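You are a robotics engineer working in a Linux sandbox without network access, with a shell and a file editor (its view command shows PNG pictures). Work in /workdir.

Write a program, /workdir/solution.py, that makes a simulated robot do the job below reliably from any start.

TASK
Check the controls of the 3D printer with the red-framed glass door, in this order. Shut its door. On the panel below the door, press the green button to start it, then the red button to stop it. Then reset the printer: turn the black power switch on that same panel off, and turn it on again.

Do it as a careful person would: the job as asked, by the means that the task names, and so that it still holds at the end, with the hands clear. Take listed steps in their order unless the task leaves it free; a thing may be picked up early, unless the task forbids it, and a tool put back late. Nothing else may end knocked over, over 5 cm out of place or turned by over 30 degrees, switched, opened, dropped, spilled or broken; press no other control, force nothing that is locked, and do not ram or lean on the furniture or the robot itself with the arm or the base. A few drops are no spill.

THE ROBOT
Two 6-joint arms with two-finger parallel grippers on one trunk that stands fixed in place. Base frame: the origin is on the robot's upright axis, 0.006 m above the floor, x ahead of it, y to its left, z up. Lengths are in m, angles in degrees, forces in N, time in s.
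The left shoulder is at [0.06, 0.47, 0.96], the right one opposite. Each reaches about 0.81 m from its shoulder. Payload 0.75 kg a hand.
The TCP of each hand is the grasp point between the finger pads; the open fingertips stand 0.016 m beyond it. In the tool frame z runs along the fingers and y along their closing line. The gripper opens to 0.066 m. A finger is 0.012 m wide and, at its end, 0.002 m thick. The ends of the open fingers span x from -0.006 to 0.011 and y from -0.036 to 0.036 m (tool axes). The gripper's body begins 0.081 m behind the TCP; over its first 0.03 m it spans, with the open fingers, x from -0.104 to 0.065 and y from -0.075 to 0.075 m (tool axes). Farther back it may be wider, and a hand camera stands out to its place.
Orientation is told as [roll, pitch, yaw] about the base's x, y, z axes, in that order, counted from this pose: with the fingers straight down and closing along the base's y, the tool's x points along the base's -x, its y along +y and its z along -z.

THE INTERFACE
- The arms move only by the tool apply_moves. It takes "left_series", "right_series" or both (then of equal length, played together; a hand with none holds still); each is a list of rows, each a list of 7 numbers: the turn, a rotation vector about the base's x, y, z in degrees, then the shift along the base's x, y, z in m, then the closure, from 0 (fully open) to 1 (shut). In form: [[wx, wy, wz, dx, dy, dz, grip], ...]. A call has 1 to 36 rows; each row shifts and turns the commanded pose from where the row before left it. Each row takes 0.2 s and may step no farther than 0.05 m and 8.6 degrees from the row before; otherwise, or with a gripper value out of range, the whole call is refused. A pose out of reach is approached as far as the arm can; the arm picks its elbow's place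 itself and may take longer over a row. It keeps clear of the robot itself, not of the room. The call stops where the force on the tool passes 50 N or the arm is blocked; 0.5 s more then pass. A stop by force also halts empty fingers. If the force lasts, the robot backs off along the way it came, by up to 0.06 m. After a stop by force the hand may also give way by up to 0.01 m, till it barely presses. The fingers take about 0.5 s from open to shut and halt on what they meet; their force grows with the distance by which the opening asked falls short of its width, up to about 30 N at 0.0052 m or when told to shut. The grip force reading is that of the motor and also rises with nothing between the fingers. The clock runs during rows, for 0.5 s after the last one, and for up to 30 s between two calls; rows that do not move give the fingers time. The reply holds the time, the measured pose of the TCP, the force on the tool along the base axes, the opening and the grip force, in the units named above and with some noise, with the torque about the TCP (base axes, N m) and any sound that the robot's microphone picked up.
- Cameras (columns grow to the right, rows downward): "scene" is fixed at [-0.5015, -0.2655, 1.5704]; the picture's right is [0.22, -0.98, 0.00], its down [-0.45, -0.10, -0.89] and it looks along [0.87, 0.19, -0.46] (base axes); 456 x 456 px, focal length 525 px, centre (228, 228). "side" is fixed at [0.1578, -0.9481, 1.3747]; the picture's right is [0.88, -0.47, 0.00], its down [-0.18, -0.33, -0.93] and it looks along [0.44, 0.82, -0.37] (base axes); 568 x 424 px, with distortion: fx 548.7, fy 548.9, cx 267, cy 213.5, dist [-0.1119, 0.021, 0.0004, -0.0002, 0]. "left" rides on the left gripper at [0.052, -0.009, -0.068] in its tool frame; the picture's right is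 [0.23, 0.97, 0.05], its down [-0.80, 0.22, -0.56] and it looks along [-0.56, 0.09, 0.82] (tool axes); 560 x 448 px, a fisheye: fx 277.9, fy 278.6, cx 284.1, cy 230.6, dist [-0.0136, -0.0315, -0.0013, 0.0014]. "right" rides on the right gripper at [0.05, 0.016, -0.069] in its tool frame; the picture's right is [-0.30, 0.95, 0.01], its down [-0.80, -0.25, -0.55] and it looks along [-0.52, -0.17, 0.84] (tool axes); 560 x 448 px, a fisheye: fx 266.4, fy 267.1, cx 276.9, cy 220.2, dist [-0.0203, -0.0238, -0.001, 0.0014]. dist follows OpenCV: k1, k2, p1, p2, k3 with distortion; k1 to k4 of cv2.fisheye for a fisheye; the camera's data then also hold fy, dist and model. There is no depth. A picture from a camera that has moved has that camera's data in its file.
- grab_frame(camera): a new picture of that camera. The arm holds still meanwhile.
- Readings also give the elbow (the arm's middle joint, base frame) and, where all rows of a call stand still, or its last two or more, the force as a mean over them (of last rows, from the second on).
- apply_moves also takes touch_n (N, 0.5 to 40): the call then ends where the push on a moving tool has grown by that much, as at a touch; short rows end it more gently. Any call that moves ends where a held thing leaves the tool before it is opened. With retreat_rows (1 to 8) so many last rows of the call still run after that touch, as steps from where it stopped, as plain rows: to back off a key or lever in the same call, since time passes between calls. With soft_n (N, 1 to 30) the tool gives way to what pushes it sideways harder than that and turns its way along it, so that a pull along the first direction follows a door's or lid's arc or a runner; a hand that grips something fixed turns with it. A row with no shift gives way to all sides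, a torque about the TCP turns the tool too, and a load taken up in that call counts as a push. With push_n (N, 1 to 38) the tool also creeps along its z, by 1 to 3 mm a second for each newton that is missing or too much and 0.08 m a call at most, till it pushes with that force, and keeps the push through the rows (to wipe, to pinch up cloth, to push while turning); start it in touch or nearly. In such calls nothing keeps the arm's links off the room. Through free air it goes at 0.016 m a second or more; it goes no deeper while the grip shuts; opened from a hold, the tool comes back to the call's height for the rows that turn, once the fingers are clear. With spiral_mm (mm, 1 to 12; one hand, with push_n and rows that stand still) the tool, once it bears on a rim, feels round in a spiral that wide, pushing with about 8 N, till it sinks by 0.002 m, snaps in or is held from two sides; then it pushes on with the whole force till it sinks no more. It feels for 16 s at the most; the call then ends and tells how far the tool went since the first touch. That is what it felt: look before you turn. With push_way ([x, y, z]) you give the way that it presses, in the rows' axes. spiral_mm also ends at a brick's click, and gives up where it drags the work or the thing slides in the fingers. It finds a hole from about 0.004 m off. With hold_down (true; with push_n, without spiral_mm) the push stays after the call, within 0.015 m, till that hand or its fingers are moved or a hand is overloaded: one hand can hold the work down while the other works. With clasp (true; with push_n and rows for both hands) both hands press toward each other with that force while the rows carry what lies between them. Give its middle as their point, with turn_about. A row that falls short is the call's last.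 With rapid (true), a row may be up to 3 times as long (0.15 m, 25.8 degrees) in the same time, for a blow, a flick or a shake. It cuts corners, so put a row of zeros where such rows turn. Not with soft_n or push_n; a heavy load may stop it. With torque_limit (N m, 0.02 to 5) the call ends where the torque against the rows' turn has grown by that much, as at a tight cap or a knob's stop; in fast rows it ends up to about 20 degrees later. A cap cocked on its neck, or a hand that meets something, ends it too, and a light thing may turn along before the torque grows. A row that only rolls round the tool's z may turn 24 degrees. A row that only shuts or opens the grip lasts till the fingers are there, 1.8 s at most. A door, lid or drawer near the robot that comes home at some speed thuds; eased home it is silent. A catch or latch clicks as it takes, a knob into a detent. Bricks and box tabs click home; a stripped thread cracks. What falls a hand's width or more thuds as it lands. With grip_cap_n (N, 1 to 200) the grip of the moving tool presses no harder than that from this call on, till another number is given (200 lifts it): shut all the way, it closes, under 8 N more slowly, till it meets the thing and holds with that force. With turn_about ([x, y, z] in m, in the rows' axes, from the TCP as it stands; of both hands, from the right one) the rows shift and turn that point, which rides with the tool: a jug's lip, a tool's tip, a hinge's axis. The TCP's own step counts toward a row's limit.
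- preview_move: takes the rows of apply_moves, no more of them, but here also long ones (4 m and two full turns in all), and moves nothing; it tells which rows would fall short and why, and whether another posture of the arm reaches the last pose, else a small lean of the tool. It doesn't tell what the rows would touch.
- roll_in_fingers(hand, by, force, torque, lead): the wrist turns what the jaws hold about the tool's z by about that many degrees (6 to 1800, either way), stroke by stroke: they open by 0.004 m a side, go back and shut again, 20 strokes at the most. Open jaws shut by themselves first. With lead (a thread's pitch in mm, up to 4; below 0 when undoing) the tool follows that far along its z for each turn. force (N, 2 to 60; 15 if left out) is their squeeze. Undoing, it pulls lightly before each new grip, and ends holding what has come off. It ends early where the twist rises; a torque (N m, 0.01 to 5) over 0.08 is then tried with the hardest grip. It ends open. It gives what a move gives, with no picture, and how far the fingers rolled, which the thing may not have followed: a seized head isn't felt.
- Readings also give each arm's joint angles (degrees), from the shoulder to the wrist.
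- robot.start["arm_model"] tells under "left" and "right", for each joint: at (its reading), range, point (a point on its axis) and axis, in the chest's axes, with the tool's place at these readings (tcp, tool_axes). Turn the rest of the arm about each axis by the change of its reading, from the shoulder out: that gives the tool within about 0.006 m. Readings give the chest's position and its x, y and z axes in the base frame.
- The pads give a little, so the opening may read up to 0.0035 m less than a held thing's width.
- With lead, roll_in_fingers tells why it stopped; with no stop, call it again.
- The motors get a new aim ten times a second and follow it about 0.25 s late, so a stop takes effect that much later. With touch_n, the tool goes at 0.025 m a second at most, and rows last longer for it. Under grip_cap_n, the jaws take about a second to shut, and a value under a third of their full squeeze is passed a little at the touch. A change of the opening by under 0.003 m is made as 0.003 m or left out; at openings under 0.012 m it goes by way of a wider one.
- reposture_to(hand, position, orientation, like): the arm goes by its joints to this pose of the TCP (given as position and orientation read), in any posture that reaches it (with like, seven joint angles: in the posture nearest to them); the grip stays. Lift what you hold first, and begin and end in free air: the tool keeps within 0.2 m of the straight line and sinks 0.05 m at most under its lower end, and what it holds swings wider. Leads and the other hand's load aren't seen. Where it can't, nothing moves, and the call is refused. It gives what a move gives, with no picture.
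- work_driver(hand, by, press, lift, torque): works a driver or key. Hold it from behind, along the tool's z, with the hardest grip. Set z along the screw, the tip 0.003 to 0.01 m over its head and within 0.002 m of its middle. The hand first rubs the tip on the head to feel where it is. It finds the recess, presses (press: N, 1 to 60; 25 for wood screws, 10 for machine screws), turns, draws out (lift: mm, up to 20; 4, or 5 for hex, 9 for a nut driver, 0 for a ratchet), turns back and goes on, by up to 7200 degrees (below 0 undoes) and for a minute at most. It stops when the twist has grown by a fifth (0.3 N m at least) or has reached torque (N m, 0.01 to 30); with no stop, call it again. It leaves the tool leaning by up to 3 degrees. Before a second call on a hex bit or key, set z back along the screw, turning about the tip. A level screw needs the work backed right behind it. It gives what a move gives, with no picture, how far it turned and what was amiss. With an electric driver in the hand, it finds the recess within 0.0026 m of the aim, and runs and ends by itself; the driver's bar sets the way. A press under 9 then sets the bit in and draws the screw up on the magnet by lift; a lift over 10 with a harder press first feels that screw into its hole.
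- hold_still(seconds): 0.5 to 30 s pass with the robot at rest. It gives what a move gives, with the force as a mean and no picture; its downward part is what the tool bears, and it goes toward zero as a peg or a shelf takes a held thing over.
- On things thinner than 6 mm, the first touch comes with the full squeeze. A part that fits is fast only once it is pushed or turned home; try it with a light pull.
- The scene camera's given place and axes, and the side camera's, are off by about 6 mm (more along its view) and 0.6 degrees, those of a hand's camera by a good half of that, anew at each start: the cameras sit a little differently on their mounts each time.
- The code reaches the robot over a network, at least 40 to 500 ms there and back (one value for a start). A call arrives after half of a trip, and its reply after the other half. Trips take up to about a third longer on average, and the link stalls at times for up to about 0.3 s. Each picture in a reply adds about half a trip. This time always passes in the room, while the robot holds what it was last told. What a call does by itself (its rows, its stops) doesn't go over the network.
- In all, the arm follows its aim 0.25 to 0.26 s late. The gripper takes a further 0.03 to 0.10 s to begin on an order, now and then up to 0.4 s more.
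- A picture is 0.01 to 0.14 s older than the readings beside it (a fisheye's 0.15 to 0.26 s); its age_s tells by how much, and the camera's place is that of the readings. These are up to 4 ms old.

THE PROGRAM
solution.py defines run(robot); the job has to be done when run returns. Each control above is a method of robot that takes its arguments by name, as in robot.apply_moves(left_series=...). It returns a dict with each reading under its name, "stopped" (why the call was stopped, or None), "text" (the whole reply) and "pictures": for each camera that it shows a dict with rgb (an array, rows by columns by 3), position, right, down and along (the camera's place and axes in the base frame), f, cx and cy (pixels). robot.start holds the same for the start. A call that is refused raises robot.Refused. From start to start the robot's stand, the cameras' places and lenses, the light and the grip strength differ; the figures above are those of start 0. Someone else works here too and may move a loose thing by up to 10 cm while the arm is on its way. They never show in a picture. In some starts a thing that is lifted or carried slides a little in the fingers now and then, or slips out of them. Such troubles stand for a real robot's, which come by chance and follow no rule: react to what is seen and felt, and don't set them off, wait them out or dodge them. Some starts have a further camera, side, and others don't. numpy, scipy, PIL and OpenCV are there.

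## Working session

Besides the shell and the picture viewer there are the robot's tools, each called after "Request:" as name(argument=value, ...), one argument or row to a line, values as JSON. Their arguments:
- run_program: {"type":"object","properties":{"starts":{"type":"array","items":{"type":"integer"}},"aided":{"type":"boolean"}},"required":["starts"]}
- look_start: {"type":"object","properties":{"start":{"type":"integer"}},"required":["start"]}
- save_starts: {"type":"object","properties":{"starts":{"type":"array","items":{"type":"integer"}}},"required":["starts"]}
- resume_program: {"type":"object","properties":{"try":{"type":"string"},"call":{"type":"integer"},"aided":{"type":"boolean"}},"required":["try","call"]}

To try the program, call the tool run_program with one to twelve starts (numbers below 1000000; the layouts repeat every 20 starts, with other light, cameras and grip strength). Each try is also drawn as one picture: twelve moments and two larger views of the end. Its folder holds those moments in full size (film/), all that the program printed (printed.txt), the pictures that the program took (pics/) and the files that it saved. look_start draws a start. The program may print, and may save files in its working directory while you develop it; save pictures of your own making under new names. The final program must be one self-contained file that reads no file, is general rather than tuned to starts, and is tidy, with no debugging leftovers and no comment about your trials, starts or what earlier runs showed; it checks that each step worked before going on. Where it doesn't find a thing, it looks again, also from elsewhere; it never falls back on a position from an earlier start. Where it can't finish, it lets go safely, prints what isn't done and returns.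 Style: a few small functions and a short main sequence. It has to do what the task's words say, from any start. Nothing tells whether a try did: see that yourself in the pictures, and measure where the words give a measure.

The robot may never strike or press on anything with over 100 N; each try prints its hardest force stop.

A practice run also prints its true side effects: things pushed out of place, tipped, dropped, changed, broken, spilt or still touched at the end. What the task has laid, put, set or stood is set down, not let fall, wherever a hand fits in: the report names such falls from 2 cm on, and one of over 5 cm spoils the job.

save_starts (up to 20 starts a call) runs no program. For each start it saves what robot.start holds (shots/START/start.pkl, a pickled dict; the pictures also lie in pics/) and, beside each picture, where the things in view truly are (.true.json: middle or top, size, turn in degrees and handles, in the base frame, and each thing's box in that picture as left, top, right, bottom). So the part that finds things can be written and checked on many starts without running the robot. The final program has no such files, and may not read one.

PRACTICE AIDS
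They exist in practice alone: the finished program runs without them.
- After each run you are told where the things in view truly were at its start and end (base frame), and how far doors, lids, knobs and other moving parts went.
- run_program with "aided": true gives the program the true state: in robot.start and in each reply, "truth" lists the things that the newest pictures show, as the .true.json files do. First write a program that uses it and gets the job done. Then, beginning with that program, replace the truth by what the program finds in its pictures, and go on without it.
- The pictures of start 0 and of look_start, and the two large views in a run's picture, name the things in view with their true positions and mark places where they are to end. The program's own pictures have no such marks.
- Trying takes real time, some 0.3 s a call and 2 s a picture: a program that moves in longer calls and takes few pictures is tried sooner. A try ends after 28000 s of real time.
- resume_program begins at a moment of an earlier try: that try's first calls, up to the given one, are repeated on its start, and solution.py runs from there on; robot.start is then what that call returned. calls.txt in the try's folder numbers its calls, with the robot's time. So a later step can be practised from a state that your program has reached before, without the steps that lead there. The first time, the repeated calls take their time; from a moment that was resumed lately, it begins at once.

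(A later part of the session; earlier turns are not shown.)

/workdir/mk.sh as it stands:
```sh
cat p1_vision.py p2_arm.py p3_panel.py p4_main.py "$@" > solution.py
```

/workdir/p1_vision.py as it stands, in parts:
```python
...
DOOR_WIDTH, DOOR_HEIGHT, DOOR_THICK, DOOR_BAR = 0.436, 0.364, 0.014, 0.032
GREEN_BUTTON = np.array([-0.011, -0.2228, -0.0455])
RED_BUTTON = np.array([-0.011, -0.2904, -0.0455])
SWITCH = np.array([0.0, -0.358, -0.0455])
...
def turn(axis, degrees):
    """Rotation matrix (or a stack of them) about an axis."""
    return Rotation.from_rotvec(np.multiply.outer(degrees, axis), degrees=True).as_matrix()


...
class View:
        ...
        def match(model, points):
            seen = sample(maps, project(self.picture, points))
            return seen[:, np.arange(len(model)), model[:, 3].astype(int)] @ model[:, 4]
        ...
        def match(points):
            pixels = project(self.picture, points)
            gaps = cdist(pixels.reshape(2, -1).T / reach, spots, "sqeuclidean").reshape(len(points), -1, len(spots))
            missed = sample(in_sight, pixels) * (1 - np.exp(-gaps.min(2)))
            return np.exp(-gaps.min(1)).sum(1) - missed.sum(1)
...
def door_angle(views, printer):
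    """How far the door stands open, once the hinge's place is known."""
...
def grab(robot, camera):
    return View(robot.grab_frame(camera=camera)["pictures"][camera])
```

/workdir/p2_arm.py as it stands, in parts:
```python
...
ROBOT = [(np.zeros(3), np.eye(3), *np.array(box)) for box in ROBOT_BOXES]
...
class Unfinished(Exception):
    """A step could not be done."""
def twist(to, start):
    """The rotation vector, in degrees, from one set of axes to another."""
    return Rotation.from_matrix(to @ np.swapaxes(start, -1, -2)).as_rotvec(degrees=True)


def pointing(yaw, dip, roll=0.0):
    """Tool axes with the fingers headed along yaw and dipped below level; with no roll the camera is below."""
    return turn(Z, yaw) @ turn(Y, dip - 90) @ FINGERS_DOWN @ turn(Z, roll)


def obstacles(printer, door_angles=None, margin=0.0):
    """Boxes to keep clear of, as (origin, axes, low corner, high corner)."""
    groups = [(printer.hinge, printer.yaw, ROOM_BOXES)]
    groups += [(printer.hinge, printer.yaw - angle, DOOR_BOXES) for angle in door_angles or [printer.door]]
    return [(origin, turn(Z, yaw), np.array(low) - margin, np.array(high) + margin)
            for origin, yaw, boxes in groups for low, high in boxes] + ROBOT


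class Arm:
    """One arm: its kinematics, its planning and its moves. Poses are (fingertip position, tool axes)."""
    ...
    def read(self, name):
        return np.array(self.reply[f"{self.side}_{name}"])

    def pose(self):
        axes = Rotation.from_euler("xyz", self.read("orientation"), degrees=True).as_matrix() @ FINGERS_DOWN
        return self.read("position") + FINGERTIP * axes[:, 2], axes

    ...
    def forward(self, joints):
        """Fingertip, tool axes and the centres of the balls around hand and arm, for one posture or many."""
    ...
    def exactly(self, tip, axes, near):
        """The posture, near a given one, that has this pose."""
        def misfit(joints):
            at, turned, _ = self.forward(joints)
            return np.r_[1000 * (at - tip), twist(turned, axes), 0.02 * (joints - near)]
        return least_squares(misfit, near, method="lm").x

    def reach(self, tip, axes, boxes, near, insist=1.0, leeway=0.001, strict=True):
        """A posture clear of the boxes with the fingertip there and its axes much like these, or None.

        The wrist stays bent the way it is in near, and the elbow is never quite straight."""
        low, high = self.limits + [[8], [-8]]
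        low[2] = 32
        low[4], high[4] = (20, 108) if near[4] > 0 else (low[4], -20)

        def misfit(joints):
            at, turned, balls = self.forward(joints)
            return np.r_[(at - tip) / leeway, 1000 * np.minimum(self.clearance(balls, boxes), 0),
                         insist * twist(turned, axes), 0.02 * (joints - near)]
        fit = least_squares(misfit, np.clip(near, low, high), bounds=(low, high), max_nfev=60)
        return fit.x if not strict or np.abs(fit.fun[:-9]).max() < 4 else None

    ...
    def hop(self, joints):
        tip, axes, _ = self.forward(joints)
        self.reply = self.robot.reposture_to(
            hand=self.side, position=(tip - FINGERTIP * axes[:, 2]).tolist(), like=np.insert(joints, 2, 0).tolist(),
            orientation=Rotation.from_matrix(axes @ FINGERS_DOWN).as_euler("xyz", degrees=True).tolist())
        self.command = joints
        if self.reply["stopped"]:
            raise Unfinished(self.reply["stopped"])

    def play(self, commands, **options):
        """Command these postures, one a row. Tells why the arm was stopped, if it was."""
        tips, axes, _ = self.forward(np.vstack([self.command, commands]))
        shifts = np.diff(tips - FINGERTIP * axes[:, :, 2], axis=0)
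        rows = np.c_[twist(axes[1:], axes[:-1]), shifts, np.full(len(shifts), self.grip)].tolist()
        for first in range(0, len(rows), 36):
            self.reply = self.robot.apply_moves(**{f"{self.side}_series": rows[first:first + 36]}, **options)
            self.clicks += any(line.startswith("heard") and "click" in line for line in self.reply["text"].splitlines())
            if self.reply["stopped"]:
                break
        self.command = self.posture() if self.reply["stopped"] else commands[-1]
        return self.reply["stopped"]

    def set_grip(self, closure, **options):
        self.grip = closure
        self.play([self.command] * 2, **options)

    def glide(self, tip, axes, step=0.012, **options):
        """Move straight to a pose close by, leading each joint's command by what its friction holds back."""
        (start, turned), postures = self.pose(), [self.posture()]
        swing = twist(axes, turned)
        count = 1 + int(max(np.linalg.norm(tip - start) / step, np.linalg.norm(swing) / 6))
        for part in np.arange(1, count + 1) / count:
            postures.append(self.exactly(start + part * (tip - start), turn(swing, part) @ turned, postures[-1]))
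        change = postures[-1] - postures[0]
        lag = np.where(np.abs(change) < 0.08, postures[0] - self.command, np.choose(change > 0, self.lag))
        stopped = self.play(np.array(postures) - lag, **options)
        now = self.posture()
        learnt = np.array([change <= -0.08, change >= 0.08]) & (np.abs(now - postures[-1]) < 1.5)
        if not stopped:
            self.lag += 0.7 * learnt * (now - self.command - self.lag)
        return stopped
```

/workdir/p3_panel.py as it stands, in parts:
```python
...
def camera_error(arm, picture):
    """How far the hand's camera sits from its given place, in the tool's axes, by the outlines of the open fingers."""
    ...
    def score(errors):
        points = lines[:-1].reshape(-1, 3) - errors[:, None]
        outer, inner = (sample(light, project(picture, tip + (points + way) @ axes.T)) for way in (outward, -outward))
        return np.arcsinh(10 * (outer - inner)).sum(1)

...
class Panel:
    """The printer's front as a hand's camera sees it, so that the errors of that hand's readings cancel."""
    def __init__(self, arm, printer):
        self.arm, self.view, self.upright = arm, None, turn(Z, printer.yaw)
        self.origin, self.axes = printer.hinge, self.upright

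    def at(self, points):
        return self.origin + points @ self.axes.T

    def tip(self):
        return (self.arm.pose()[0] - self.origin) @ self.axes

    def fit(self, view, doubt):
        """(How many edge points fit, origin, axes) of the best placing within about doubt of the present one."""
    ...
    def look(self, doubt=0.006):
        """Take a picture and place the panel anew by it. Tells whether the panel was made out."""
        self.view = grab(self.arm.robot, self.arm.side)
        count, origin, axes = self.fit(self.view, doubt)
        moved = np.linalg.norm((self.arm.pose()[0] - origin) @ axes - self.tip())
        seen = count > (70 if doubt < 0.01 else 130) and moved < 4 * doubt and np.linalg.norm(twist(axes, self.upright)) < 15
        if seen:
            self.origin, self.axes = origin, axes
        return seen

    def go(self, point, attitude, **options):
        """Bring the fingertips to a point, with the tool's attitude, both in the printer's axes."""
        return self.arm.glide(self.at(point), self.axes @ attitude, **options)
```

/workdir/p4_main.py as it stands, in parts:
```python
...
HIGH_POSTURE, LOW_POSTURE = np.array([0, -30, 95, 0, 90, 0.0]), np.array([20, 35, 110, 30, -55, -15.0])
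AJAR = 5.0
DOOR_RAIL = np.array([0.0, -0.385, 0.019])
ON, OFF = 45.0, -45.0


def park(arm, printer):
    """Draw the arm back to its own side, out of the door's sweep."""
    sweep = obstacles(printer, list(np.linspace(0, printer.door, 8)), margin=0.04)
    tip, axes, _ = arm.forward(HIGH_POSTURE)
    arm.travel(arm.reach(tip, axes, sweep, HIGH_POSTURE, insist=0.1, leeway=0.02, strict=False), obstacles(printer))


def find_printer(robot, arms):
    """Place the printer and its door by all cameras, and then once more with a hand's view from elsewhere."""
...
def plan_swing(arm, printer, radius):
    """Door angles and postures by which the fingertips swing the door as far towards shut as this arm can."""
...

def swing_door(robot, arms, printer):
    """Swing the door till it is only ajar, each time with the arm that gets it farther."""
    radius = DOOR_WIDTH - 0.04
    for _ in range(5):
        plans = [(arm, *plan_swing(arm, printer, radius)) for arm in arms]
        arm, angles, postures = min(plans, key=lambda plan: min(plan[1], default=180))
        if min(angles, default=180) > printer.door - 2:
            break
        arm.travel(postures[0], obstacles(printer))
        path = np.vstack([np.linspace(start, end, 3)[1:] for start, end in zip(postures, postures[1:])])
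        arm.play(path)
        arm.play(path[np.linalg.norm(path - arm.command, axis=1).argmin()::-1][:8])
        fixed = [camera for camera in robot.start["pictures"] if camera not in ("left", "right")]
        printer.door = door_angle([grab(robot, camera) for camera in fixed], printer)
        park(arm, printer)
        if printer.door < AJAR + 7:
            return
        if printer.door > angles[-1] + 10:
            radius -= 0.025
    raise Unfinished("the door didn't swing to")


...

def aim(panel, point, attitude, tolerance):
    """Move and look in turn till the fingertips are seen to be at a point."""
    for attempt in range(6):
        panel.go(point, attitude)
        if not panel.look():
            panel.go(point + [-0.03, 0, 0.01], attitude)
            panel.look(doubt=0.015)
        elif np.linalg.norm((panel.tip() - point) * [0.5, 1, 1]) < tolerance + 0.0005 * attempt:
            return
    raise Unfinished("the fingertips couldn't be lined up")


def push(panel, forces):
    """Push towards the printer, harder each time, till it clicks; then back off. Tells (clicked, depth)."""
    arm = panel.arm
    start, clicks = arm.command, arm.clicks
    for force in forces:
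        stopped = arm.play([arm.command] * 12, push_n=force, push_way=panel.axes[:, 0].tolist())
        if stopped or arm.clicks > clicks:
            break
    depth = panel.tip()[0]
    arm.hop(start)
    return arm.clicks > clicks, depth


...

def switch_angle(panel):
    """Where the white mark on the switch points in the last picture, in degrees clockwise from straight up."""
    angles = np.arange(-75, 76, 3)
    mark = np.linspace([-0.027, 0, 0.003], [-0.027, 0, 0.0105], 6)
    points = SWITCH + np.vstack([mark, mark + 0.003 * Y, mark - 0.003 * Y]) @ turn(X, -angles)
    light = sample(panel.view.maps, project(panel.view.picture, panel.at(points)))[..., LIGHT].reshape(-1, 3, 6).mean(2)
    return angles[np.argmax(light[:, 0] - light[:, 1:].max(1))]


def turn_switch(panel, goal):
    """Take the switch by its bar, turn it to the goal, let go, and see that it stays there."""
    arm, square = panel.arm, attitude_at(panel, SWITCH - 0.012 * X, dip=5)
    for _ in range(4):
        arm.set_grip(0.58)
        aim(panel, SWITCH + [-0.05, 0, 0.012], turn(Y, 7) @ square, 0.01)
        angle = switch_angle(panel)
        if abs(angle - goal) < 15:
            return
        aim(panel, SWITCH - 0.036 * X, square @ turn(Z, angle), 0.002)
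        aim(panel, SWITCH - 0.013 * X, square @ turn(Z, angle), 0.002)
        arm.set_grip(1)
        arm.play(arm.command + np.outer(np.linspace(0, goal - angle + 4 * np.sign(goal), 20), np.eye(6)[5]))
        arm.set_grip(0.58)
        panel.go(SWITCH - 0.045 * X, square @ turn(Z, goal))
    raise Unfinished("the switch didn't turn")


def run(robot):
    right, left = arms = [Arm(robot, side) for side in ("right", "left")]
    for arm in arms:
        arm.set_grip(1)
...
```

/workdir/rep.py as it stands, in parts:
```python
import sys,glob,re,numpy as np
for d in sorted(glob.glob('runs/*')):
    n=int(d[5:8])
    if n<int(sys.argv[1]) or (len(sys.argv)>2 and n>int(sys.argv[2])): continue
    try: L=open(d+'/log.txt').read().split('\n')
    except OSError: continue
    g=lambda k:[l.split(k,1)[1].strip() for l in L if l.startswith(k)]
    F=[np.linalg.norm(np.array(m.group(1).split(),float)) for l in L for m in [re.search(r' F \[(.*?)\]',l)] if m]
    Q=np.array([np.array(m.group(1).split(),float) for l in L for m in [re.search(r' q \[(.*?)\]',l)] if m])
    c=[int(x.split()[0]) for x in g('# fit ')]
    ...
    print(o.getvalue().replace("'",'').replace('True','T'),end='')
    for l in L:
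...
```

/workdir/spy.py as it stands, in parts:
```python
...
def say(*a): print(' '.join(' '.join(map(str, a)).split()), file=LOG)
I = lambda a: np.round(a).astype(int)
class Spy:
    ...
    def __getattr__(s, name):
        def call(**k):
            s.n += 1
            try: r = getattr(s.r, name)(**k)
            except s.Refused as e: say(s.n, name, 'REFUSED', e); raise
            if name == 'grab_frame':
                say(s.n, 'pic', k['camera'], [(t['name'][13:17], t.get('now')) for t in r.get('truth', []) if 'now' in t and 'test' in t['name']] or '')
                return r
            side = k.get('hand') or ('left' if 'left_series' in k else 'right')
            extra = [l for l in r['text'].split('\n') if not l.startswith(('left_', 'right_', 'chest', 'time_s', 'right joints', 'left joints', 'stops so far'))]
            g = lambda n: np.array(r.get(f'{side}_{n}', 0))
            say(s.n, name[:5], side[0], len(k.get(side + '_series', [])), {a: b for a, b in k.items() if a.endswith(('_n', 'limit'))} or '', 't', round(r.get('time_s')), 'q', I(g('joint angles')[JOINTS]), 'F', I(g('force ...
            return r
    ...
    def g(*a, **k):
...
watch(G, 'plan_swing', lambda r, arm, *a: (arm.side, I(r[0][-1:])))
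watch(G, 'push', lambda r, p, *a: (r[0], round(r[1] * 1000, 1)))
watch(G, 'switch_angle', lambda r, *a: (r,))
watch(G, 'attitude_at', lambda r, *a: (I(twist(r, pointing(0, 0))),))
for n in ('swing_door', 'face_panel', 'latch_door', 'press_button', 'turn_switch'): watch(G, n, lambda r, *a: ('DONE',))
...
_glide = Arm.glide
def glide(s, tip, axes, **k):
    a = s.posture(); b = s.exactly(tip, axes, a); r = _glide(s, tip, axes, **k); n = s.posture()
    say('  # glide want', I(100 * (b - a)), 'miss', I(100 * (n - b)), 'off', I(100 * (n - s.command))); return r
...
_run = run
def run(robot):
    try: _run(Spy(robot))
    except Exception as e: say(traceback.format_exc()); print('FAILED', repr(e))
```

```bash
cd /workdir && python3 - <<'E'
s=open('p3_panel.py').read()
s=s.replace("np.arcsinh(10 * (outer - inner)).sum(1)","np.arcsinh(10 * (outer - inner)).sum(1) - np.sum((errors / 0.006) ** 2, 1)")
s=s.replace('''        self.arm, self.view, self.upright = arm, None, turn(Z, printer.yaw)
        self.origin, self.axes = printer.hinge, self.upright
''','''        self.arm, self.printer, self.upright = arm, printer, turn(Z, printer.yaw)
        self.origin, self.axes = printer.hinge, self.upright
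        self.camera_error, self.view, self.faced = np.zeros(3), None, False
''')
s=s.replace('''        count, origin, axes = self.fit(self.view, doubt)''','''        self.view.picture["position"] = self.view.picture["position"] + self.arm.pose()[1] @ self.camera_error
        count, origin, axes = self.fit(self.view, doubt)''')
open('p3_panel.py','w').write(s)
s=open('p2_arm.py').read()
s=s.replace("self.limits + [[8], [-8]]","self.limits + [[6], [-6]]")
open('p2_arm.py','w').write(s)
s=open('p4_main.py').read()
a=s.index('def swing_door');b=s.index('def aim(')
s=s[:a]+'''def choose_swing(arms, printer, radius):
    """The first of the arms that can swing the door a good way, with its plan."""
    for arm in arms:
        angles, postures = plan_swing(arm, printer, radius)
        if angles and angles[-1] <= max(printer.door - 15, AJAR):
            return arm, angles[-1], postures
    raise Unfinished("the door is out of reach")


def swing_door(robot, arms, printer):
    """Swing the door with the fingertips till the fixed cameras show it only ajar."""
    fixed = [camera for camera in robot.start["pictures"] if camera not in ("left", "right")]
    radius = DOOR_WIDTH - 0.04
    for _ in range(6):
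        arm, goal, postures = choose_swing(arms, printer, radius)
        arm.travel(postures[0], obstacles(printer))
        path = np.vstack([np.linspace(start, end, 3 + int(np.abs(end - start).max() / 4))[1:]
                          for start, end in zip(postures, postures[1:])])
        arm.play(path)
        arm.play(path[np.linalg.norm(path - arm.command, axis=1).argmin()::-1][:8])
        printer.door = door_angle([grab(robot, camera) for camera in fixed], printer)
        park(arm, printer)
        if printer.door < AJAR + 7:
            return
        if printer.door > goal + 10:
            radius -= 0.025
    raise Unfinished("the door didn't swing to")


def low_posture(arm):
    return LOW_POSTURE * (1 if arm.side == "right" else np.array([-1, 1, 1, -1, 1, -1]))


def attitude_at(panel, point, dip=18):
    """The tool's attitude, in the printer's axes, that is as square to the panel as it can be there, or None."""
    arm, square = panel.arm, panel.axes @ pointing(0, dip)
    posture = arm.reach(panel.at(point + 0.01 * X), square, ROBOT, low_posture(arm), insist=0.2)
    if posture is None or np.linalg.norm(twist(arm.forward(posture)[1], square)) > 25:
        return None
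    return panel.axes.T @ arm.forward(posture)[1]


def face_panel(panel, point):
    """Bring the hand down before a point, check its camera against its fingers, and find the panel."""
    arm, boxes = panel.arm, obstacles(panel.printer)
    axes = pointing(panel.printer.yaw + low_posture(arm)[0] / 2, 15)
    before = np.array([-0.11 - max(np.radians(panel.printer.door - AJAR), 0) * DOOR_WIDTH, point[1], -0.03])
    for aside in ([0, 0.015, 0], [-0.02, 0.05, 0.02], [-0.04, -0.02, 0.03]):
        arm.travel(arm.reach(panel.at(before + aside), axes, boxes, low_posture(arm), insist=0.2), boxes)
        arm.set_grip(0)
        panel.camera_error = camera_error(arm, grab(arm.robot, arm.side).picture)
        arm.set_grip(1)
        panel.faced = panel.look(doubt=0.02)
        if panel.faced:
            return
    raise Unfinished("the panel wasn't found")


def leave_panel(panel):
    """Let go, back straight away from the panel and park the arm."""
    arm = panel.arm
    if arm.grip == 1 and arm.read("grip_width") > 0.005:
        arm.set_grip(STRADDLE)
    panel.go(np.r_[-0.11, panel.tip()[1:]], panel.axes.T @ arm.pose()[1])
    arm.set_grip(1)
    panel.faced = False
    park(arm, panel.printer)


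def line_up(panels, point):
    """Have a hand that reaches this point face the panel: the one already there if it can. Tells which."""
    for panel in sorted(panels, key=lambda panel: not panel.faced):
        if not panel.faced and attitude_at(panel, point) is not None:
            face_panel(panel, point)
        if panel.faced and attitude_at(panel, point) is not None:
            return panel
        if panel.faced:
            leave_panel(panel)
    raise Unfinished("the panel is out of reach")


'''+s[b:]
a=s.index('def push(');b=s.index('def switch_angle')
s=s[:a]+'''def push(panel):
    """Push towards the printer in small steps till it has clicked and gives no more. Tells (clicked, depth)."""
    arm, way = panel.arm, panel.axes[:, 0]
    clicks, friction, (tip, axes, _) = arm.clicks, arm.read("force"), arm.forward(arm.command)
    for travel in np.arange(1, 36) * 0.001:
        stopped = arm.play([arm.exactly(tip + travel * way, axes, arm.command)])
        resistance = (friction - arm.read("force")) @ way
        say('  # step', round(travel * 1000), np.round(panel.tip() * 1000, 1), round(resistance, 1), arm.clicks - clicks, [t.get('now') for t in arm.reply.get('truth', []) if 'button' in t['name'] or 'test printer door' in t['name']])
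        if stopped or resistance > 28 or np.linalg.norm(arm.read("force")) > 44:
            break
    return arm.clicks > clicks, panel.tip()[0]


def latch_door(panel):
    """Press the door home by its lower rail."""
    attitude, clear = attitude_at(panel, DOOR_RAIL, dip=12), panel.tip()[0] * X + DOOR_RAIL
    panel.go(clear, attitude)
    panel.go(DOOR_RAIL - 0.012 * X, attitude, step=0.006)
    clicked, depth = push(panel)
    panel.go(DOOR_RAIL - 0.06 * X, attitude)
    if not clicked and depth < -0.005:
        raise Unfinished("the door didn't latch")
    panel.printer.door = 0.0


def press_button(panel, button):
    attitude, spot = attitude_at(panel, button), button + 0.002 * Z
    for _ in range(2):
        aim(panel, spot - 0.04 * X, attitude, 0.01)
        aim(panel, spot - 0.008 * X, attitude, 0.003)
        clicked, _ = push(panel)
        panel.go(spot - 0.04 * X, attitude)
        if clicked:
            return
    raise Unfinished("the button didn't click")


'''+s[b:]
s=s.replace("set_grip(0.58)","set_grip(STRADDLE)").replace("ON, OFF = 45.0, -45.0","ON, OFF = 45.0, -45.0\nSTRADDLE = 0.58").replace("attitude_at(panel, SWITCH - 0.012 * X, dip=5)","attitude_at(panel, SWITCH - 0.02 * X, dip=5)").replace("abs(angle - goal) < 15","abs(angle - goal) < 10").replace("4 * np.sign(goal)","3 * np.sign(goal)")
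s=s[:s.index('def run(')]+'''def run(robot):
    right, left = arms = [Arm(robot, side) for side in ("right", "left")]
    for arm in arms:
        arm.set_grip(1)
    printer = find_printer(robot, arms)
    panels = [Panel(arm, printer) for arm in arms]
    swing_door(robot, [left, right], printer)
    latch_door(line_up(panels, DOOR_RAIL))
    for button in (GREEN_BUTTON, RED_BUTTON):
        press_button(line_up(panels, button), button)
    for position in (OFF, ON):
        turn_switch(line_up(panels, SWITCH), position)
    for panel in panels:
        if panel.faced:
            leave_panel(panel)
'''
open('p4_main.py','w').write(s)
s=open('spy.py').read()
s=s.replace("(I(twist(r, pointing(0, 0))),))","(None if r is None else I(twist(r, pointing(0, 0))),))\nwatch(G, 'camera_error', lambda r, *a: (r * 1000,))")
open('spy.py','w').write(s)
E
sh mk.sh spy.py
```

```text
(no output)
```

Request:
run_program(
  starts=[4,8,11],
  aided=true,
)

```text
start 4: the program ran to its end; ended at 231 s after 161 calls; force stops 0; side effects: none; picture: runs/010_start4/film.png
truly, at the start (base frame, m): test printer door middle [0.544, -0.353, 1.105], turned to 63.3 degrees (shut 0.0, open 110.0); test printer print cube button middle [0.571, -0.572, 0.877], slid to -0.0 (shut 0.0, open 0.004); test printer stop button middle [0.519, -0.615, 0.877], slid to -0.0 (shut 0.0, open 0.004); test printer power switch middle [0.461, -0.651, 0.877], turned to 90.0 degrees (shut 0.0, open 90.0)
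truly, at the end (base frame, m): test printer door middle [0.583, -0.579, 1.105], turned to -0.0 degrees (shut 0.0, open 110.0); test printer print cube button middle [0.571, -0.572, 0.877], slid to -0.0 (shut 0.0, open 0.004); test printer stop button middle [0.519, -0.615, 0.877], slid to -0.0 (shut 0.0, open 0.004); test printer power switch middle [0.461, -0.651, 0.877], turned to 90.0 degrees (shut 0.0, open 90.0)
truly, parts that move: test printer door turns from 0 (shut) to 110 (open) degrees: 63.3 at the start, 0 to 63.3 on the way, -0 at the end; test printer print cube button slides from 0 (shut) to 4 (open) mm: -0 at the start, -0 to 4 on the way, -0 at the end; test printer stop button slides from 0 (shut) to 4 (open) mm: -0 at the start, -0 to 4 on the way, -0 at the end; test printer power switch turns from 0 (shut) to 90 (open) degrees: 90 at the start, -0 to 90 on the way, 90 at the end; test printer print head slides from 0 (shut) to 260 (open) mm: 0 at the start, 0 to 0 on the way, 0 at the end

start 8: the program ran to its end; ended at 216 s after 152 calls; force stops 2, the hardest at 50 N; side effects: the hand isn't clear of printer power; picture: runs/010_start8/film.png
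truly, at the start (base frame, m): test printer door middle [0.431, 0.314, 1.095], turned to 108.1 degrees (shut 0.0, open 110.0); test printer print cube button middle [0.659, 0.049, 0.868], slid to -0.0 (shut 0.0, open 0.004); test printer stop button middle [0.665, -0.018, 0.868], slid to -0.0 (shut 0.0, open 0.004); test printer power switch middle [0.662, -0.086, 0.868], turned to 90.0 degrees (shut 0.0, open 90.0); viewing booth lamp dial middle [0.582, 0.887, 1.273], turned to 0.0 degrees (shut 0.0, open 150.0)
truly, at the end (base frame, m): test printer door middle [0.672, 0.054, 1.095], turned to -0.0 degrees (shut 0.0, open 110.0); test printer print cube button middle [0.659, 0.049, 0.868], slid to -0.0 (shut 0.0, open 0.004); test printer stop button middle [0.665, -0.018, 0.868], slid to -0.0 (shut 0.0, open 0.004); test printer power switch middle [0.662, -0.086, 0.868], turned to 90.0 degrees (shut 0.0, open 90.0); filament spool middle [0.771, -0.45, 0.852], turned 44.0 degrees; test printer print head middle [0.84, 0.212, 1.095], slid to 0.0 (shut 0.0, open 0.26)
truly, parts that move: test printer door turns from 0 (shut) to 110 (open) degrees: 108.1 at the start, 0 to 108.1 on the way, -0 at the end; test printer print cube button slides from 0 (shut) to 4 (open) mm: -0 at the start, -0 to 4 on the way, -0 at the end; test printer stop button slides from 0 (shut) to 4 (open) mm: -0 at the start, -0 to 4 on the way, -0 at the end; test printer power switch turns from 0 (shut) to 90 (open) degrees: 90 at the start, 90 to 90 on the way, 90 at the end; viewing booth lamp dial turns from 0 (shut) to 150 (open) degrees: 0 at the start, 0 to 0 on the way, 0 at the end; test printer print head slides from 0 (shut) to 260 (open) mm: 0 at the start, 0 to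 0 on the way, 0 at the end
FAILED Unfinished("the fingertips couldn't be lined up")

start 11: the program ran to its end; ended at 265 s after 231 calls; force stops 1, the hardest at 50 N; side effects: none; picture: runs/010_start11/film.png
truly, at the start (base frame, m): test printer door middle [0.392, 0.202, 1.095], turned to 67.0 degrees (shut 0.0, open 110.0); test printer print cube button middle [0.576, 0.059, 0.868], slid to -0.0 (shut 0.0, open 0.004); test printer stop button middle [0.572, -0.008, 0.868], slid to -0.0 (shut 0.0, open 0.004); test printer power switch middle [0.559, -0.075, 0.868], turned to 90.0 degrees (shut 0.0, open 90.0)
truly, at the end (base frame, m): test printer door middle [0.59, 0.063, 1.095], turned to -0.0 degrees (shut 0.0, open 110.0); test printer print cube button middle [0.576, 0.059, 0.868], slid to -0.0 (shut 0.0, open 0.004); test printer stop button middle [0.572, -0.008, 0.868], slid to -0.0 (shut 0.0, open 0.004); test printer power switch middle [0.559, -0.075, 0.868], turned to 90.0 degrees (shut 0.0, open 90.0); filament spool middle [0.603, -0.488, 0.851], turned 87.0 degrees
truly, parts that move: test printer door turns from 0 (shut) to 110 (open) degrees: 67 at the start, 0 to 67 on the way, -0 at the end; test printer print cube button slides from 0 (shut) to 4 (open) mm: -0 at the start, -0 to 4 on the way, -0 at the end; test printer stop button slides from 0 (shut) to 4 (open) mm: -0 at the start, -0 to 4 on the way, -0 at the end; test printer power switch turns from 0 (shut) to 90 (open) degrees: 90 at the start, -0 to 90 on the way, 90 at the end; test printer print head slides from 0 (shut) to 260 (open) mm: 0 at the start, 0 to 0 on the way, 0 at the end
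```

```bash
cd /workdir && python3 rep.py 10; cat > steps.py <<'E'
import sys,re
for f in sys.argv[1:]:
    print(f,end='')
    for l in open(f+'/log.txt'):
        m=re.match(r'# step (\d+) \[(.*?)\] (\S+) (\d+) \[(.*)\]',l)
        if m:
            p=list(map(float,m[2].split()));t=[float(x) for x in m[5].split(',') if x.strip()]
            if m[1]=='1': print('\n  yz',p[1:],end=': ')
            tr=max([x*1000 if abs(x)<.01 else x for x in t],default=0)
            print(f"{p[0]:.1f}/{float(m[3]):.0f}{'c'*int(m[4])}"+(f"({tr:.1f})" if tr>0 else ''),end=' ')
    print()
E
python3 steps.py runs/010*
```

```text
010_start11 score [203, 232] door [4.1] looks 29 min 107 first [[-3.5 6.2 11.8]] push [T 2.9, False 1.9, T -5.1, T -9.8] [] sw [45, -42, -42, 45] Fmax 48 elb 117.0
     170 apply r 1 t 195 q [ 57 61 56 92 -54 -68] F [-10 -10 2] M [ -7 -13 -6] w 0.0 ['stopped in row 1 (right hand): the force on the tool passed its limit at 50 N (the readings are from after the stop); the commanded pose is now the measured one']
010_start4 score [171, 219] door [3.2] looks 17 min 104 first [[ 20.6 -19.7 0.7]] push [T 8.8, T -6.5, T -6.2] [] sw [45, -45, -45, 45] Fmax 46 elb 159.0
010_start8 score [171, 200] door [20.1, 5.2] looks 14 min 93 first [[ 0.8 -8.4 -1.4]] push [T 3.7, T -8.6, T -10.2] [] sw [45] Fmax 46 elb 117.0
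     60 apply r 1 t 118 q [ 41 48 72 63 -39 -51] F [-8 -1 0] M [-12 11 13] w 2.2 ['stopped in row 1 (right hand): the force on the tool passed its limit at 50 N (the readings are from after the stop); the commanded pose is now the measured one']
     136 apply r 1 t 201 q [ 48 63 49 83 -38 -70] F [-6 -5 2] M [8 0 0] w 0.3 ['stopped in row 1 (right hand): the force on the tool passed its limit at 50 N (the readings are from after the stop); the commanded pose is now the measured one']
     Traceback (most recent call last): File "solution.py", line 775, in run try: _run(Spy(robot)) ~~~~^^^^^^^^^^^^ File "solution.py", line 725, in run turn_switch(line_up(panels, SWITCH), position) ~~~~~~~~~~~^^^^^^^^^^^^^^^^^^^^^^^^^^^^^^^^^^^ File "solution.py"
runs/010_start11
  yz [-383.8, 17.9]: -13.3/1(2.3) -12.6/3(2.2) -12.3/2(2.2) -11.6/4(2.1) -11.3/5(2.0) -10.6/7(1.9) -10.5/6(1.9) -9.8/8(1.8) -9.5/8(1.8) -8.7/10(1.7) -8.4/10(1.6) -7.3/8(1.4) -5.4/8(1.2) -4.7/8(1.1) -2.7/8(0.8) -2.1/7c(0.7) -1.1/8c(0.5) -0.3/8c(0.4) 0.2/9c(0.3) 0.4/7c(0.3) 1.1/10c(0.2) 1.8/11c(0.1) 2.0/13c 2.6/17c 2.7/19c 2.7/22c 2.9/26c 
  yz [-222.5, -42.4]: -18.0/4 -17.9/4 -17.9/3 -17.2/6 -16.2/3 -15.6/6 -14.0/9 -12.6/10 -11.9/11 -10.0/11 -8.9/12 -7.5/13 -7.0/14 -6.1/13 -3.8/14 -2.8/14 -2.6/16 -1.6/14 -0.9/18 0.4/18 1.9/19 2.0/21 1.5/21 1.9/20 2.0/23 1.8/24 1.8/23 1.8/26 2.0/25 2.0/27 1.9/28 
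  yz [-223.3, -44.2]: -19.1/1 -17.4/2 -16.9/1 -15.0/0 -14.3/2 -14.3/2 -14.3/1 -13.3/2 -13.0/3(0.3) -12.9/3(0.4) -12.6/3(0.7) -12.1/2(1.1) -12.0/-2(1.1) -11.5/5(1.9) -11.0/5(2.2) -10.8/6(2.4) -10.4/6c(2.8) -9.5/6c(3.6) -9.2/6c(3.9) -9.1/9c(4.0) -9.1/4c(4.0) -9.3/1c(4.0) -9.1/5c(4.0) -9.1/4c(4.0) -8.9/12c(4.0) -8.9/12c(4.0) -8.9/14c(4.0) -9.0/10c(4.0) -8.2/6c(2.7) -7.3/8c(3.6) -6.8/8c(4.0) -6.2/10c(4.0) -5.6/10c(4.0) -5.6/10c(4.0) -5.1/9c(4.0) 
  yz [-292.5, -43.3]: -17.5/1 -16.7/1 -16.5/0 -15.2/1 -15.2/1 -13.3/2 -12.3/2(0.1) -12.4/3(0.1) -12.0/4(0.4) -11.9/3(0.4) -11.6/4(1.1) -11.2/5(1.3) -10.7/3(1.8) -10.2/5(2.2) -9.0/7c(3.2) -8.7/7c(3.6) -8.4/7c(3.9) -8.2/8c(4.0) -8.2/8c(4.0) -7.9/9c(4.0) -7.8/14c(4.0) -8.1/14c(4.0) -7.9/15c(4.0) -7.7/16c(4.0) -9.8/-3c(2.2) 
runs/010_start4
  yz [-384.4, 19.3]: -11.6/-1(2.5) -10.8/-1(2.5) -8.8/-1(2.5) -8.4/0(2.4) -7.8/1(2.3) -6.4/4(2.2) -5.7/6(2.1) -5.1/6(2.0) -4.6/7(1.9) -3.5/8(1.8) -2.6/10(1.6) -1.8/8(1.5) -0.2/8(1.3) -0.0/7(1.2) 1.3/7(1.0) 2.4/8(0.8) 2.6/7(0.8) 4.0/6c(0.6) 5.2/7c(0.4) 6.0/9c(0.3) 6.6/10c(0.2) 7.7/12c(0.1) 7.9/11c 8.2/16c 8.5/23c 8.7/27c 8.8/33c 
  yz [-222.9, -41.0]: -17.7/1 -16.6/3 -16.0/3 -14.8/6 -14.7/9 -13.6/8 -13.6/8 -12.7/9 -11.7/10 -11.6/12 -10.4/12(1.0) -9.2/14(2.0) -9.1/15(2.0) -8.6/14c(2.7) -7.1/17c(3.8) -6.9/16c(4.0) -6.7/20c(4.0) -6.6/23c(4.0) -6.6/27c(4.0) -6.5/29c(4.0) 
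  yz [-291.4, -44.8]: -17.6/4 -17.5/3 -17.4/6 -16.4/8 -16.1/7 -16.0/8 -14.4/8 -13.2/8 -11.8/7 -11.6/9 -11.1/10(0.4) -10.7/11(0.8) -9.5/12(1.9) -9.4/12(1.9) -8.0/14c(3.3) -7.4/14c(3.9) -7.0/18c(4.0) -7.0/18c(4.0) -6.9/23c(4.0) -6.7/26c(4.0) -6.2/29c(4.0) 
runs/010_start8
  yz [-385.7, 15.4]: -11.8/2(2.2) -10.4/4(2.0) -10.1/5(2.0) -9.1/7(1.8) -8.4/9(1.7) -7.6/9(1.6) -6.5/10(1.5) -5.2/8(1.3) -4.1/8(1.1) -3.0/8(0.9) -2.0/8(0.8) -0.9/8c(0.6) -0.7/7c(0.6) 0.1/9c(0.5) 1.5/10c(0.3) 2.5/12c(0.1) 3.4/12c 3.7/16c 3.7/-12c 
  yz [-224.3, -45.9]: -18.1/1 -16.6/2 -16.2/-3 -15.8/2 -13.8/3 -12.9/3(0.8) -12.1/4(1.6) -10.9/4c(2.7) -10.8/4c(2.8) -9.3/8c(4.0) -9.0/12c(4.0) -8.6/15c(4.0) 
  yz [-289.9, -41.1]: -17.7/1 -17.1/1 -15.6/1 -14.8/1 -14.1/1 -13.7/2(0.3) -12.0/4(1.8) -10.8/4c(3.1) -9.4/6c(4.0) -9.4/5c(4.0) -8.9/13c(4.0) -10.2/-13c(3.7) 
```

```bash
cd /workdir && sed -n '/latch_door DONE/,/push False/p' runs/010_start11/log.txt | grep -v "apply r 1 \|pic right" | awk '!/step/ || NR%3==0' | cut -c1-120; echo;  sed -n '/switch_angle/,$p' runs/010_start8/log.txt | grep -v "pic right"| cut -c1-130
```

```text
# latch_door DONE
# attitude_at [ 3 20 16]
# attitude_at [ 3 20 16]
60 apply r 16 t 106 q [ 60 58 59 89 -44 -63] F [-12 -21 6] M [-14 -25 -34] w 0.0
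# glide want [ 251 2149 -3673 1039 1753 -1641] miss [ 8 11 -8 16 15 -8] off [-9 34 80 42 -9 -5]
# go [ -51 -223 -44] err [-1.1 1. -1.3]
# fit 283 tip [ -50.7 -227.6 -43.9] moved [ 1.4 -5.8 0.9] rot [ 0.7 -0. -0.1]
62 apply r 4 t 108 q [ 57 62 51 93 -41 -70] F [-17 -22 6] M [-14 -20 -39] w 0.0
# glide want [-292 394 -874 471 347 -733] miss [ -6 -12 56 -74 -17 48] off [ 30 19 138 -37 -31 46]
# go [ -19 -223 -44] err [ 0.5 -1.9 -0.8]
# fit 259 tip [ -19.7 -223.4 -47.2] moved [-1.2 1.3 -2.8] rot [ 0.8 0.2 -0.1]
64 apply r 2 t 110 q [ 57 62 51 94 -40 -70] F [-4 -3 -7] M [-15 -21 -35] w 0.0
# glide want [-12 -40 -24 122 37 -85] miss [-12 29 16 7 28 26] off [ 20 276 136 -7 2 56]
# go [ -19 -223 -44] err [ 0.3 -1. -5.2]
# fit 250 tip [ -17.8 -223.3 -48.1] moved [1. 0.5 0.5] rot [ 0.8 0.4 -0.1]
66 apply r 2 t 111 q [ 57 62 52 94 -40 -71] F [ 17 25 -10] M [17 19 36] w 0.0
# glide want [ 15 -53 28 3 -21 -21] miss [ -9 38 75 10 -5 -19] off [-21 305 27 3 61 29]
# go [ -19 -223 -44] err [ -0.5 -3.9 -10.4]
# fit 240 tip [ -19.1 -226.3 -54.9] moved [ 0.4 0.4 -1. ] rot [ 0.5 -0. -0.1]
68 apply r 2 t 112 q [ 57 62 51 93 -41 -69] F [ 2 0 -7] M [15 25 39] w 0.0
# glide want [ 19 -48 -47 -79 -25 45] miss [ 4 26 -13 -74 -16 101] off [-14 320 118 -7 47 37]
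# go [ -19 -223 -44] err [ 0.3 0.3 -0.5]
# fit 257 tip [ -18.9 -223.7 -45.7] moved [-0.1 -1.2 -1.7] rot [ 0.9 -0.1 -0.1]
# step 1 [ -18. -222.5 -42.4] 4.2 0 [-0.0, -0.0, -0.0]
# step 4 [ -17.2 -220.8 -38.3] 6.4 0 [-0.0, -0.0, -0.0]
# step 7 [ -14. -220.2 -32.1] 8.7 0 [-0.0, -0.0, -0.0]
# step 10 [ -10. -220.2 -26.1] 11.3 0 [-0.0, -0.0, -0.0]
# step 13 [ -7. -219. -20.4] 14.1 0 [-0.0, -0.0, -0.0]
# step 16 [ -2.8 -219.6 -15.9] 13.5 0 [-0.0, -0.0, -0.0]
# step 19 [ -0.9 -218.6 -10.4] 18.3 0 [-0.0, -0.0, -0.0]
# step 22 [ 2. -218.1 -9.9] 21.2 0 [-0.0, -0.0, -0.0]
# step 25 [ 2. -215.9 -10.3] 23.1 0 [-0.0, -0.0, -0.0]
# step 28 [ 1.8 -213.4 -10.4] 25.6 0 [-0.0, -0.0, -0.0]
# step 31 [ 1.9 -211.6 -10.9] 28.1 0 [-0.0, -0.0, -0.0]
# push False 1.9

# switch_angle 45
141 apply r 9 t 209 q [ 46 55 73 54 -55 6] F [-11 -11 8] M [ 4 38 16] w 28.0
# glide want [ -76 611 -368 -1018 -611 5262] miss [ 24 -135 -160 204 -34 -170] off [ 19 -114 -14 178 -5 -154]
# go [ -36 -358 -46] err [ 5.8 0.9 23.8]
# fit 93 tip [ -30. -362.2 -23. ] moved [ 0.2 -5.1 -1.4] rot [-0.1 -4.1 1.3]
143 apply r 3 t 210 q [ 46 56 74 54 -54 7] F [2 3 5] M [ 6 -18 -28] w 28.0
# glide want [ -5 121 137 -239 116 236] miss [ -1 -64 -43 235 -14 -175] off [ 18 -138 -81 203 -25 -153]
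# go [ -36 -358 -46] err [ 2.3 -4.6 6.5]
# fit 108 tip [ -32.2 -362.6 -35.3] moved [1.5 0. 3.6] rot [-0.6 -3.8 1.3]
145 apply r 2 t 212 q [ 46 56 75 53 -54 7] F [3 4 4] M [ 6 -21 -27] w 28.0
# glide want [ 8 79 70 -226 16 155] miss [ 37 -8 -19 224 -10 -148] off [ 0 -126 -88 192 -30 -126]
# go [ -36 -358 -46] err [-1.7 -1.2 -1.4]
# fit 122 tip [ -37.8 -360.1 -48.1] moved [-0.1 -0.9 -1.2] rot [-0.4 -4.4 1.3]
147 apply r 2 t 213 q [ 46 57 73 53 -54 8] F [-14 -13 8] M [ 7 23 7] w 28.0
# glide want [ -28 37 -13 -260 -50 174] miss [ 15 13 -154 238 -26 -44] off [ 26 -111 -6 206 -21 -126]
# go [ -36 -358 -46] err [ 3.5 -1.6 5.3]
# fit 119 tip [ -33.7 -358.4 -41.8] moved [-1.2 1.3 -1.6] rot [-0.4 -4.5 1.1]
149 apply r 2 t 214 q [ 46 57 74 54 -54 8] F [ 14 16 -13] M [ 10 -18 -29] w 28.0
# glide want [ -27 -28 148 -222 35 23] miss [ 6 24 -67 269 -12 -51] off [ 27 175 -149 236 -39 -164]
# go [ -36 -358 -46] err [ 1. -4.9 -3. ]
# fit 118 tip [ -33.9 -362.8 -46.2] moved [1.2 0.2 2.3] rot [-0.8 -4.1 1.2]
151 apply r 2 t 216 q [ 46 56 75 54 -54 8] F [ 16 16 -12] M [ 7 -17 -26] w 28.0
# glide want [ -2 -28 98 -260 28 28] miss [ -6 -7 7 249 18 -9] off [ 21 161 -122 217 -17 -157]
# go [ -36 -358 -46] err [-0.2 -6.3 -4.8]
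# fit 124 tip [ -36.4 -366.1 -53.4] moved [-0.2 -1.8 -3.1] rot [-0.5 -4.2 1.1]
Traceback (most recent call last): File "solution.py", line 775, in run try: _run(Spy(robot)) ~~~~^^^^^^^^^^^^ File "solution.py",
```

```bash
cd /workdir && python3 - <<'E'
s=open('p2_arm.py').read()
s=s.replace('''            if self.reply["stopped"]:
                break
        self.command = self.posture() if self.reply["stopped"] else commands[-1]
        return self.reply["stopped"]
''','''            if self.reply["stopped"]:
                self.hop(self.posture() - self.lag.mean(0))
                return False
        self.command = commands[-1]
        return True
''').replace('''"""Command these postures, one a row. Tells why the arm was stopped, if it was."""''','''"""Command these postures, one a row. Tells whether the arm got through; if not, it stays where it stopped."""''')
s=s.replace('''        stopped = self.play(np.array(postures) - lag, **options)
        now = self.posture()
        learnt = np.array([change <= -0.08, change >= 0.08]) & (np.abs(now - postures[-1]) < 1.5)
        if not stopped:
            self.lag += 0.7 * learnt * (now - self.command - self.lag)
        return stopped
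''','''        if self.play(np.array(postures) - lag):
            now = self.posture()
            learnt = np.array([change <= -0.08, change >= 0.08]) & (np.abs(now - postures[-1]) < 1.5)
            self.lag += 0.7 * learnt * (now - self.command - self.lag)
''').replace(", **options","")
open('p2_arm.py','w').write(s)
s=open('p3_panel.py').read()
s=s.replace("def go(self, point, attitude, **options):","def go(self, point, attitude, step=0.01):").replace("return self.arm.glide(self.at(point), self.axes @ attitude, **options)","self.arm.glide(self.at(point), self.axes @ attitude, step)")
open('p3_panel.py','w').write(s)
s=open('p2_arm.py').read().replace("def glide(self, tip, axes, step=0.012):","def glide(self, tip, axes, step):");open('p2_arm.py','w').write(s)
s=open('spy.py').read().replace("def glide(s, tip, axes, **k):","def glide(s, tip, axes, *k):").replace("_glide(s, tip, axes, **k)","_glide(s, tip, axes, *k)")
s=s.replace("(r[0], round(r[1] * 1000, 1))","(r, I((p.tip() - a[0]) * 1000))").replace("'t', round(r.get('time_s')), 'q'","'t', round(r.get('time_s')), 'p', g('position') * 1000, 'q'")
open('spy.py','w').write(s)
s=open('p4_main.py').read()
a=s.index('def aim(');b=s.index('def switch_angle')
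s=s[:a]+'''def sight(panel, point, attitude):
    """Go to a point and find the panel from there or, failing that, from farther off."""
    for aside, doubt in (([0, 0, 0], 0.006), ([-0.03, 0, 0.015], 0.015), ([-0.05, 0.03, 0.02], 0.02)):
        panel.go(point + aside, attitude)
        if panel.look(doubt):
            return
    raise Unfinished("the panel was lost from sight")


def aim(panel, point, attitude, tolerance):
    """Run up to a point till the fingertips are seen there. The run-up leaves no slack in the joints going on."""
    sight(panel, point - 0.03 * X, attitude)
    for attempt in range(6):
        panel.go(point, attitude)
        if panel.look() and np.linalg.norm((panel.tip() - point) * [0.5, 1, 1]) < tolerance + 0.0006 * attempt:
            return
        panel.go(point - 0.03 * X, attitude)
    raise Unfinished("the fingertips couldn't be lined up")


def push(panel, home, after_click):
    """Push something to its home in small steps, and on by the travel left after its click. Tells if it clicked."""
    arm, way = panel.arm, panel.axes[:, 0]
    clicks, friction, (tip, axes, _) = arm.clicks, arm.read("force"), arm.forward(arm.command)
    enough = None
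    for travel in np.arange(1, 46) * 0.001:
        moved = arm.play([arm.exactly(tip + travel * way, axes, arm.command)])
        (beyond, *aside), resistance = panel.tip() - home, (friction - arm.read("force")) @ way
        if enough is None and arm.clicks > clicks:
            enough = beyond + after_click, resistance + 8
        if enough:
            done = beyond > enough[0] or resistance > enough[1]
        else:
            done = beyond > -0.003 and resistance > 22 or np.hypot(*aside) > 0.012
        if done or not moved:
            break
    return enough is not None


def latch_door(panel):
    """Press the door home by its lower rail: its catch has to click, unless it is felt to be home already."""
    attitude, clear = attitude_at(panel, DOOR_RAIL), panel.tip()[0] * X + DOOR_RAIL
    for _ in range(3):
        panel.go(clear, attitude)
        panel.go(DOOR_RAIL - 0.015 * X, attitude, step=0.005)
        latched = push(panel, DOOR_RAIL, after_click=0.004) or panel.tip()[0] > -0.003
        panel.go(DOOR_RAIL - 0.06 * X, attitude)
        if latched:
            panel.printer.door = 0.0
            return
    raise Unfinished("the door didn't latch")


def press_button(panel, button):
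    """Press a button all the way in; it has to click."""
    attitude, spot = attitude_at(panel, button), button + 0.0015 * Z
    for _ in range(3):
        aim(panel, spot - 0.007 * X, attitude, 0.003)
        clicked = push(panel, spot + BUTTON_TRAVEL * X, after_click=0.0017)
        panel.go(spot - 0.04 * X, attitude)
        if clicked:
            return
    raise Unfinished("the button didn't click")


'''+s[b:]
a=s.index('def turn_switch');b=s.index('def run(')
s=s[:a]+'''def turn_switch(panel, goal):
    """Take the switch by its bar, turn it to the goal, let go, and see that it stays there."""
    arm, square = panel.arm, attitude_at(panel, SWITCH - 0.02 * X, dip=5)
    for _ in range(4):
        arm.set_grip(STRADDLE)
        sight(panel, SWITCH + [-0.05, 0, 0.012], turn(Y, 7) @ square)
        angle = switch_angle(panel)
        if abs(angle - goal) < 10:
            return
        aim(panel, SWITCH - 0.036 * X, square @ turn(Z, angle), 0.002)
        panel.go(SWITCH - 0.012 * X, square @ turn(Z, angle), step=0.005)
        arm.set_grip(1)
        if arm.read("grip_width") > 0.005:
            rolls = np.linspace(0, goal - angle + 3 * np.sign(goal), 20)
            arm.play(arm.command + np.outer(rolls, [0, 0, 0, 0, 0, 1]))
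        arm.set_grip(STRADDLE)
        panel.go(SWITCH - 0.05 * X, panel.axes.T @ arm.pose()[1])
    raise Unfinished("the switch didn't turn")


'''+s[b:]
s=s.replace("STRADDLE = 0.58","STRADDLE = 0.58\nBUTTON_TRAVEL = 0.004")
open('p4_main.py','w').write(s)
E
sh mk.sh spy.py; grep "# fit \|switch_angle\|DONE" runs/008_start0/log.txt | cut -c1-100 | tail -24
```

```text
# fit 131 tip [ -40.2 -360.5 -45.5] moved [-4. -1.2 -1.8] rot [3.4 2.2 0.8]
# fit 129 tip [ -36.4 -358.1 -46.1] moved [ 0.2 -0.1 -0.2] rot [2.9 2.1 0.9]
# fit 118 tip [ -15.3 -358.3 -46.3] moved [-0.9 0.4 -1.4] rot [2.8 2.6 0.9]
# fit 226 tip [ -45.4 -356.9 -27.3] moved [ 5.1 -0.3 4.1] rot [3.2 2.1 0.5]
# switch_angle -42
# turn_switch DONE
# fit 226 tip [ -50.3 -359.6 -34.7] moved [-0.2 -0.1 -0.1] rot [3.1 2.4 0.7]
# switch_angle -42
# fit 77 tip [ -37.9 -355.1 -43.7] moved [-2.9 3.1 2. ] rot [ 0.3 -1.5 1.4]
# fit 102 tip [ -36. -358.7 -49.4] moved [-0. -0. -4.] rot [2.7 4.7 1.2]
# fit 64 tip [ -34.1 -356.2 -42. ] moved [ 2.1 -0.1 4.1] rot [-1. -0.5 1.2]
# fit 172 tip [ -62.1 -359.3 -29.5] moved [ 3.6 -0.9 4.4] rot [2.9 2.7 1. ]
# fit 73 tip [ -39.6 -357.8 -44.8] moved [-2.7 1. 0.9] rot [ 0.1 -0.8 1.3]
# fit 81 tip [ -15.2 -357.8 -48.5] moved [-2. 0.5 -2.4] rot [1.2 1.7 1.5]
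# fit 48 tip [ -9.4 -356.7 -42.8] moved [2.9 0.4 1.2] rot [-3.2 -0.3 4.9]
# fit 58 tip [ -37.9 -359.6 -34.1] moved [ 4.7 -1.4 3.1] rot [-1.8 -0.8 1.3]
# fit 69 tip [ 0.5 -360.2 -34. ] moved [12.6 -1.2 11.7] rot [ 1.5 -6.4 -0.5]
# fit 60 tip [ -38.7 -361.4 -32.5] moved [ 4.7 -2.2 3.1] rot [-2.6 -1.2 1.4]
# fit 74 tip [ -2.6 -361.6 -36.4] moved [11.3 -1. 9.8] rot [ 1.6 -4.8 -0.3]
# fit 71 tip [ -22.1 -357.3 -55. ] moved [ -8.8 2.2 -11.2] rot [0.6 4.4 4.4]
# fit 89 tip [ -13.4 -357.1 -47.8] moved [ 1.7 -0.3 0.1] rot [2.3 5.5 0.8]
# fit 229 tip [ -46.2 -361.4 -30.5] moved [ 4.4 -2.4 3.5] rot [2.3 2.1 0.3]
# switch_angle 45
# turn_switch DONE
```

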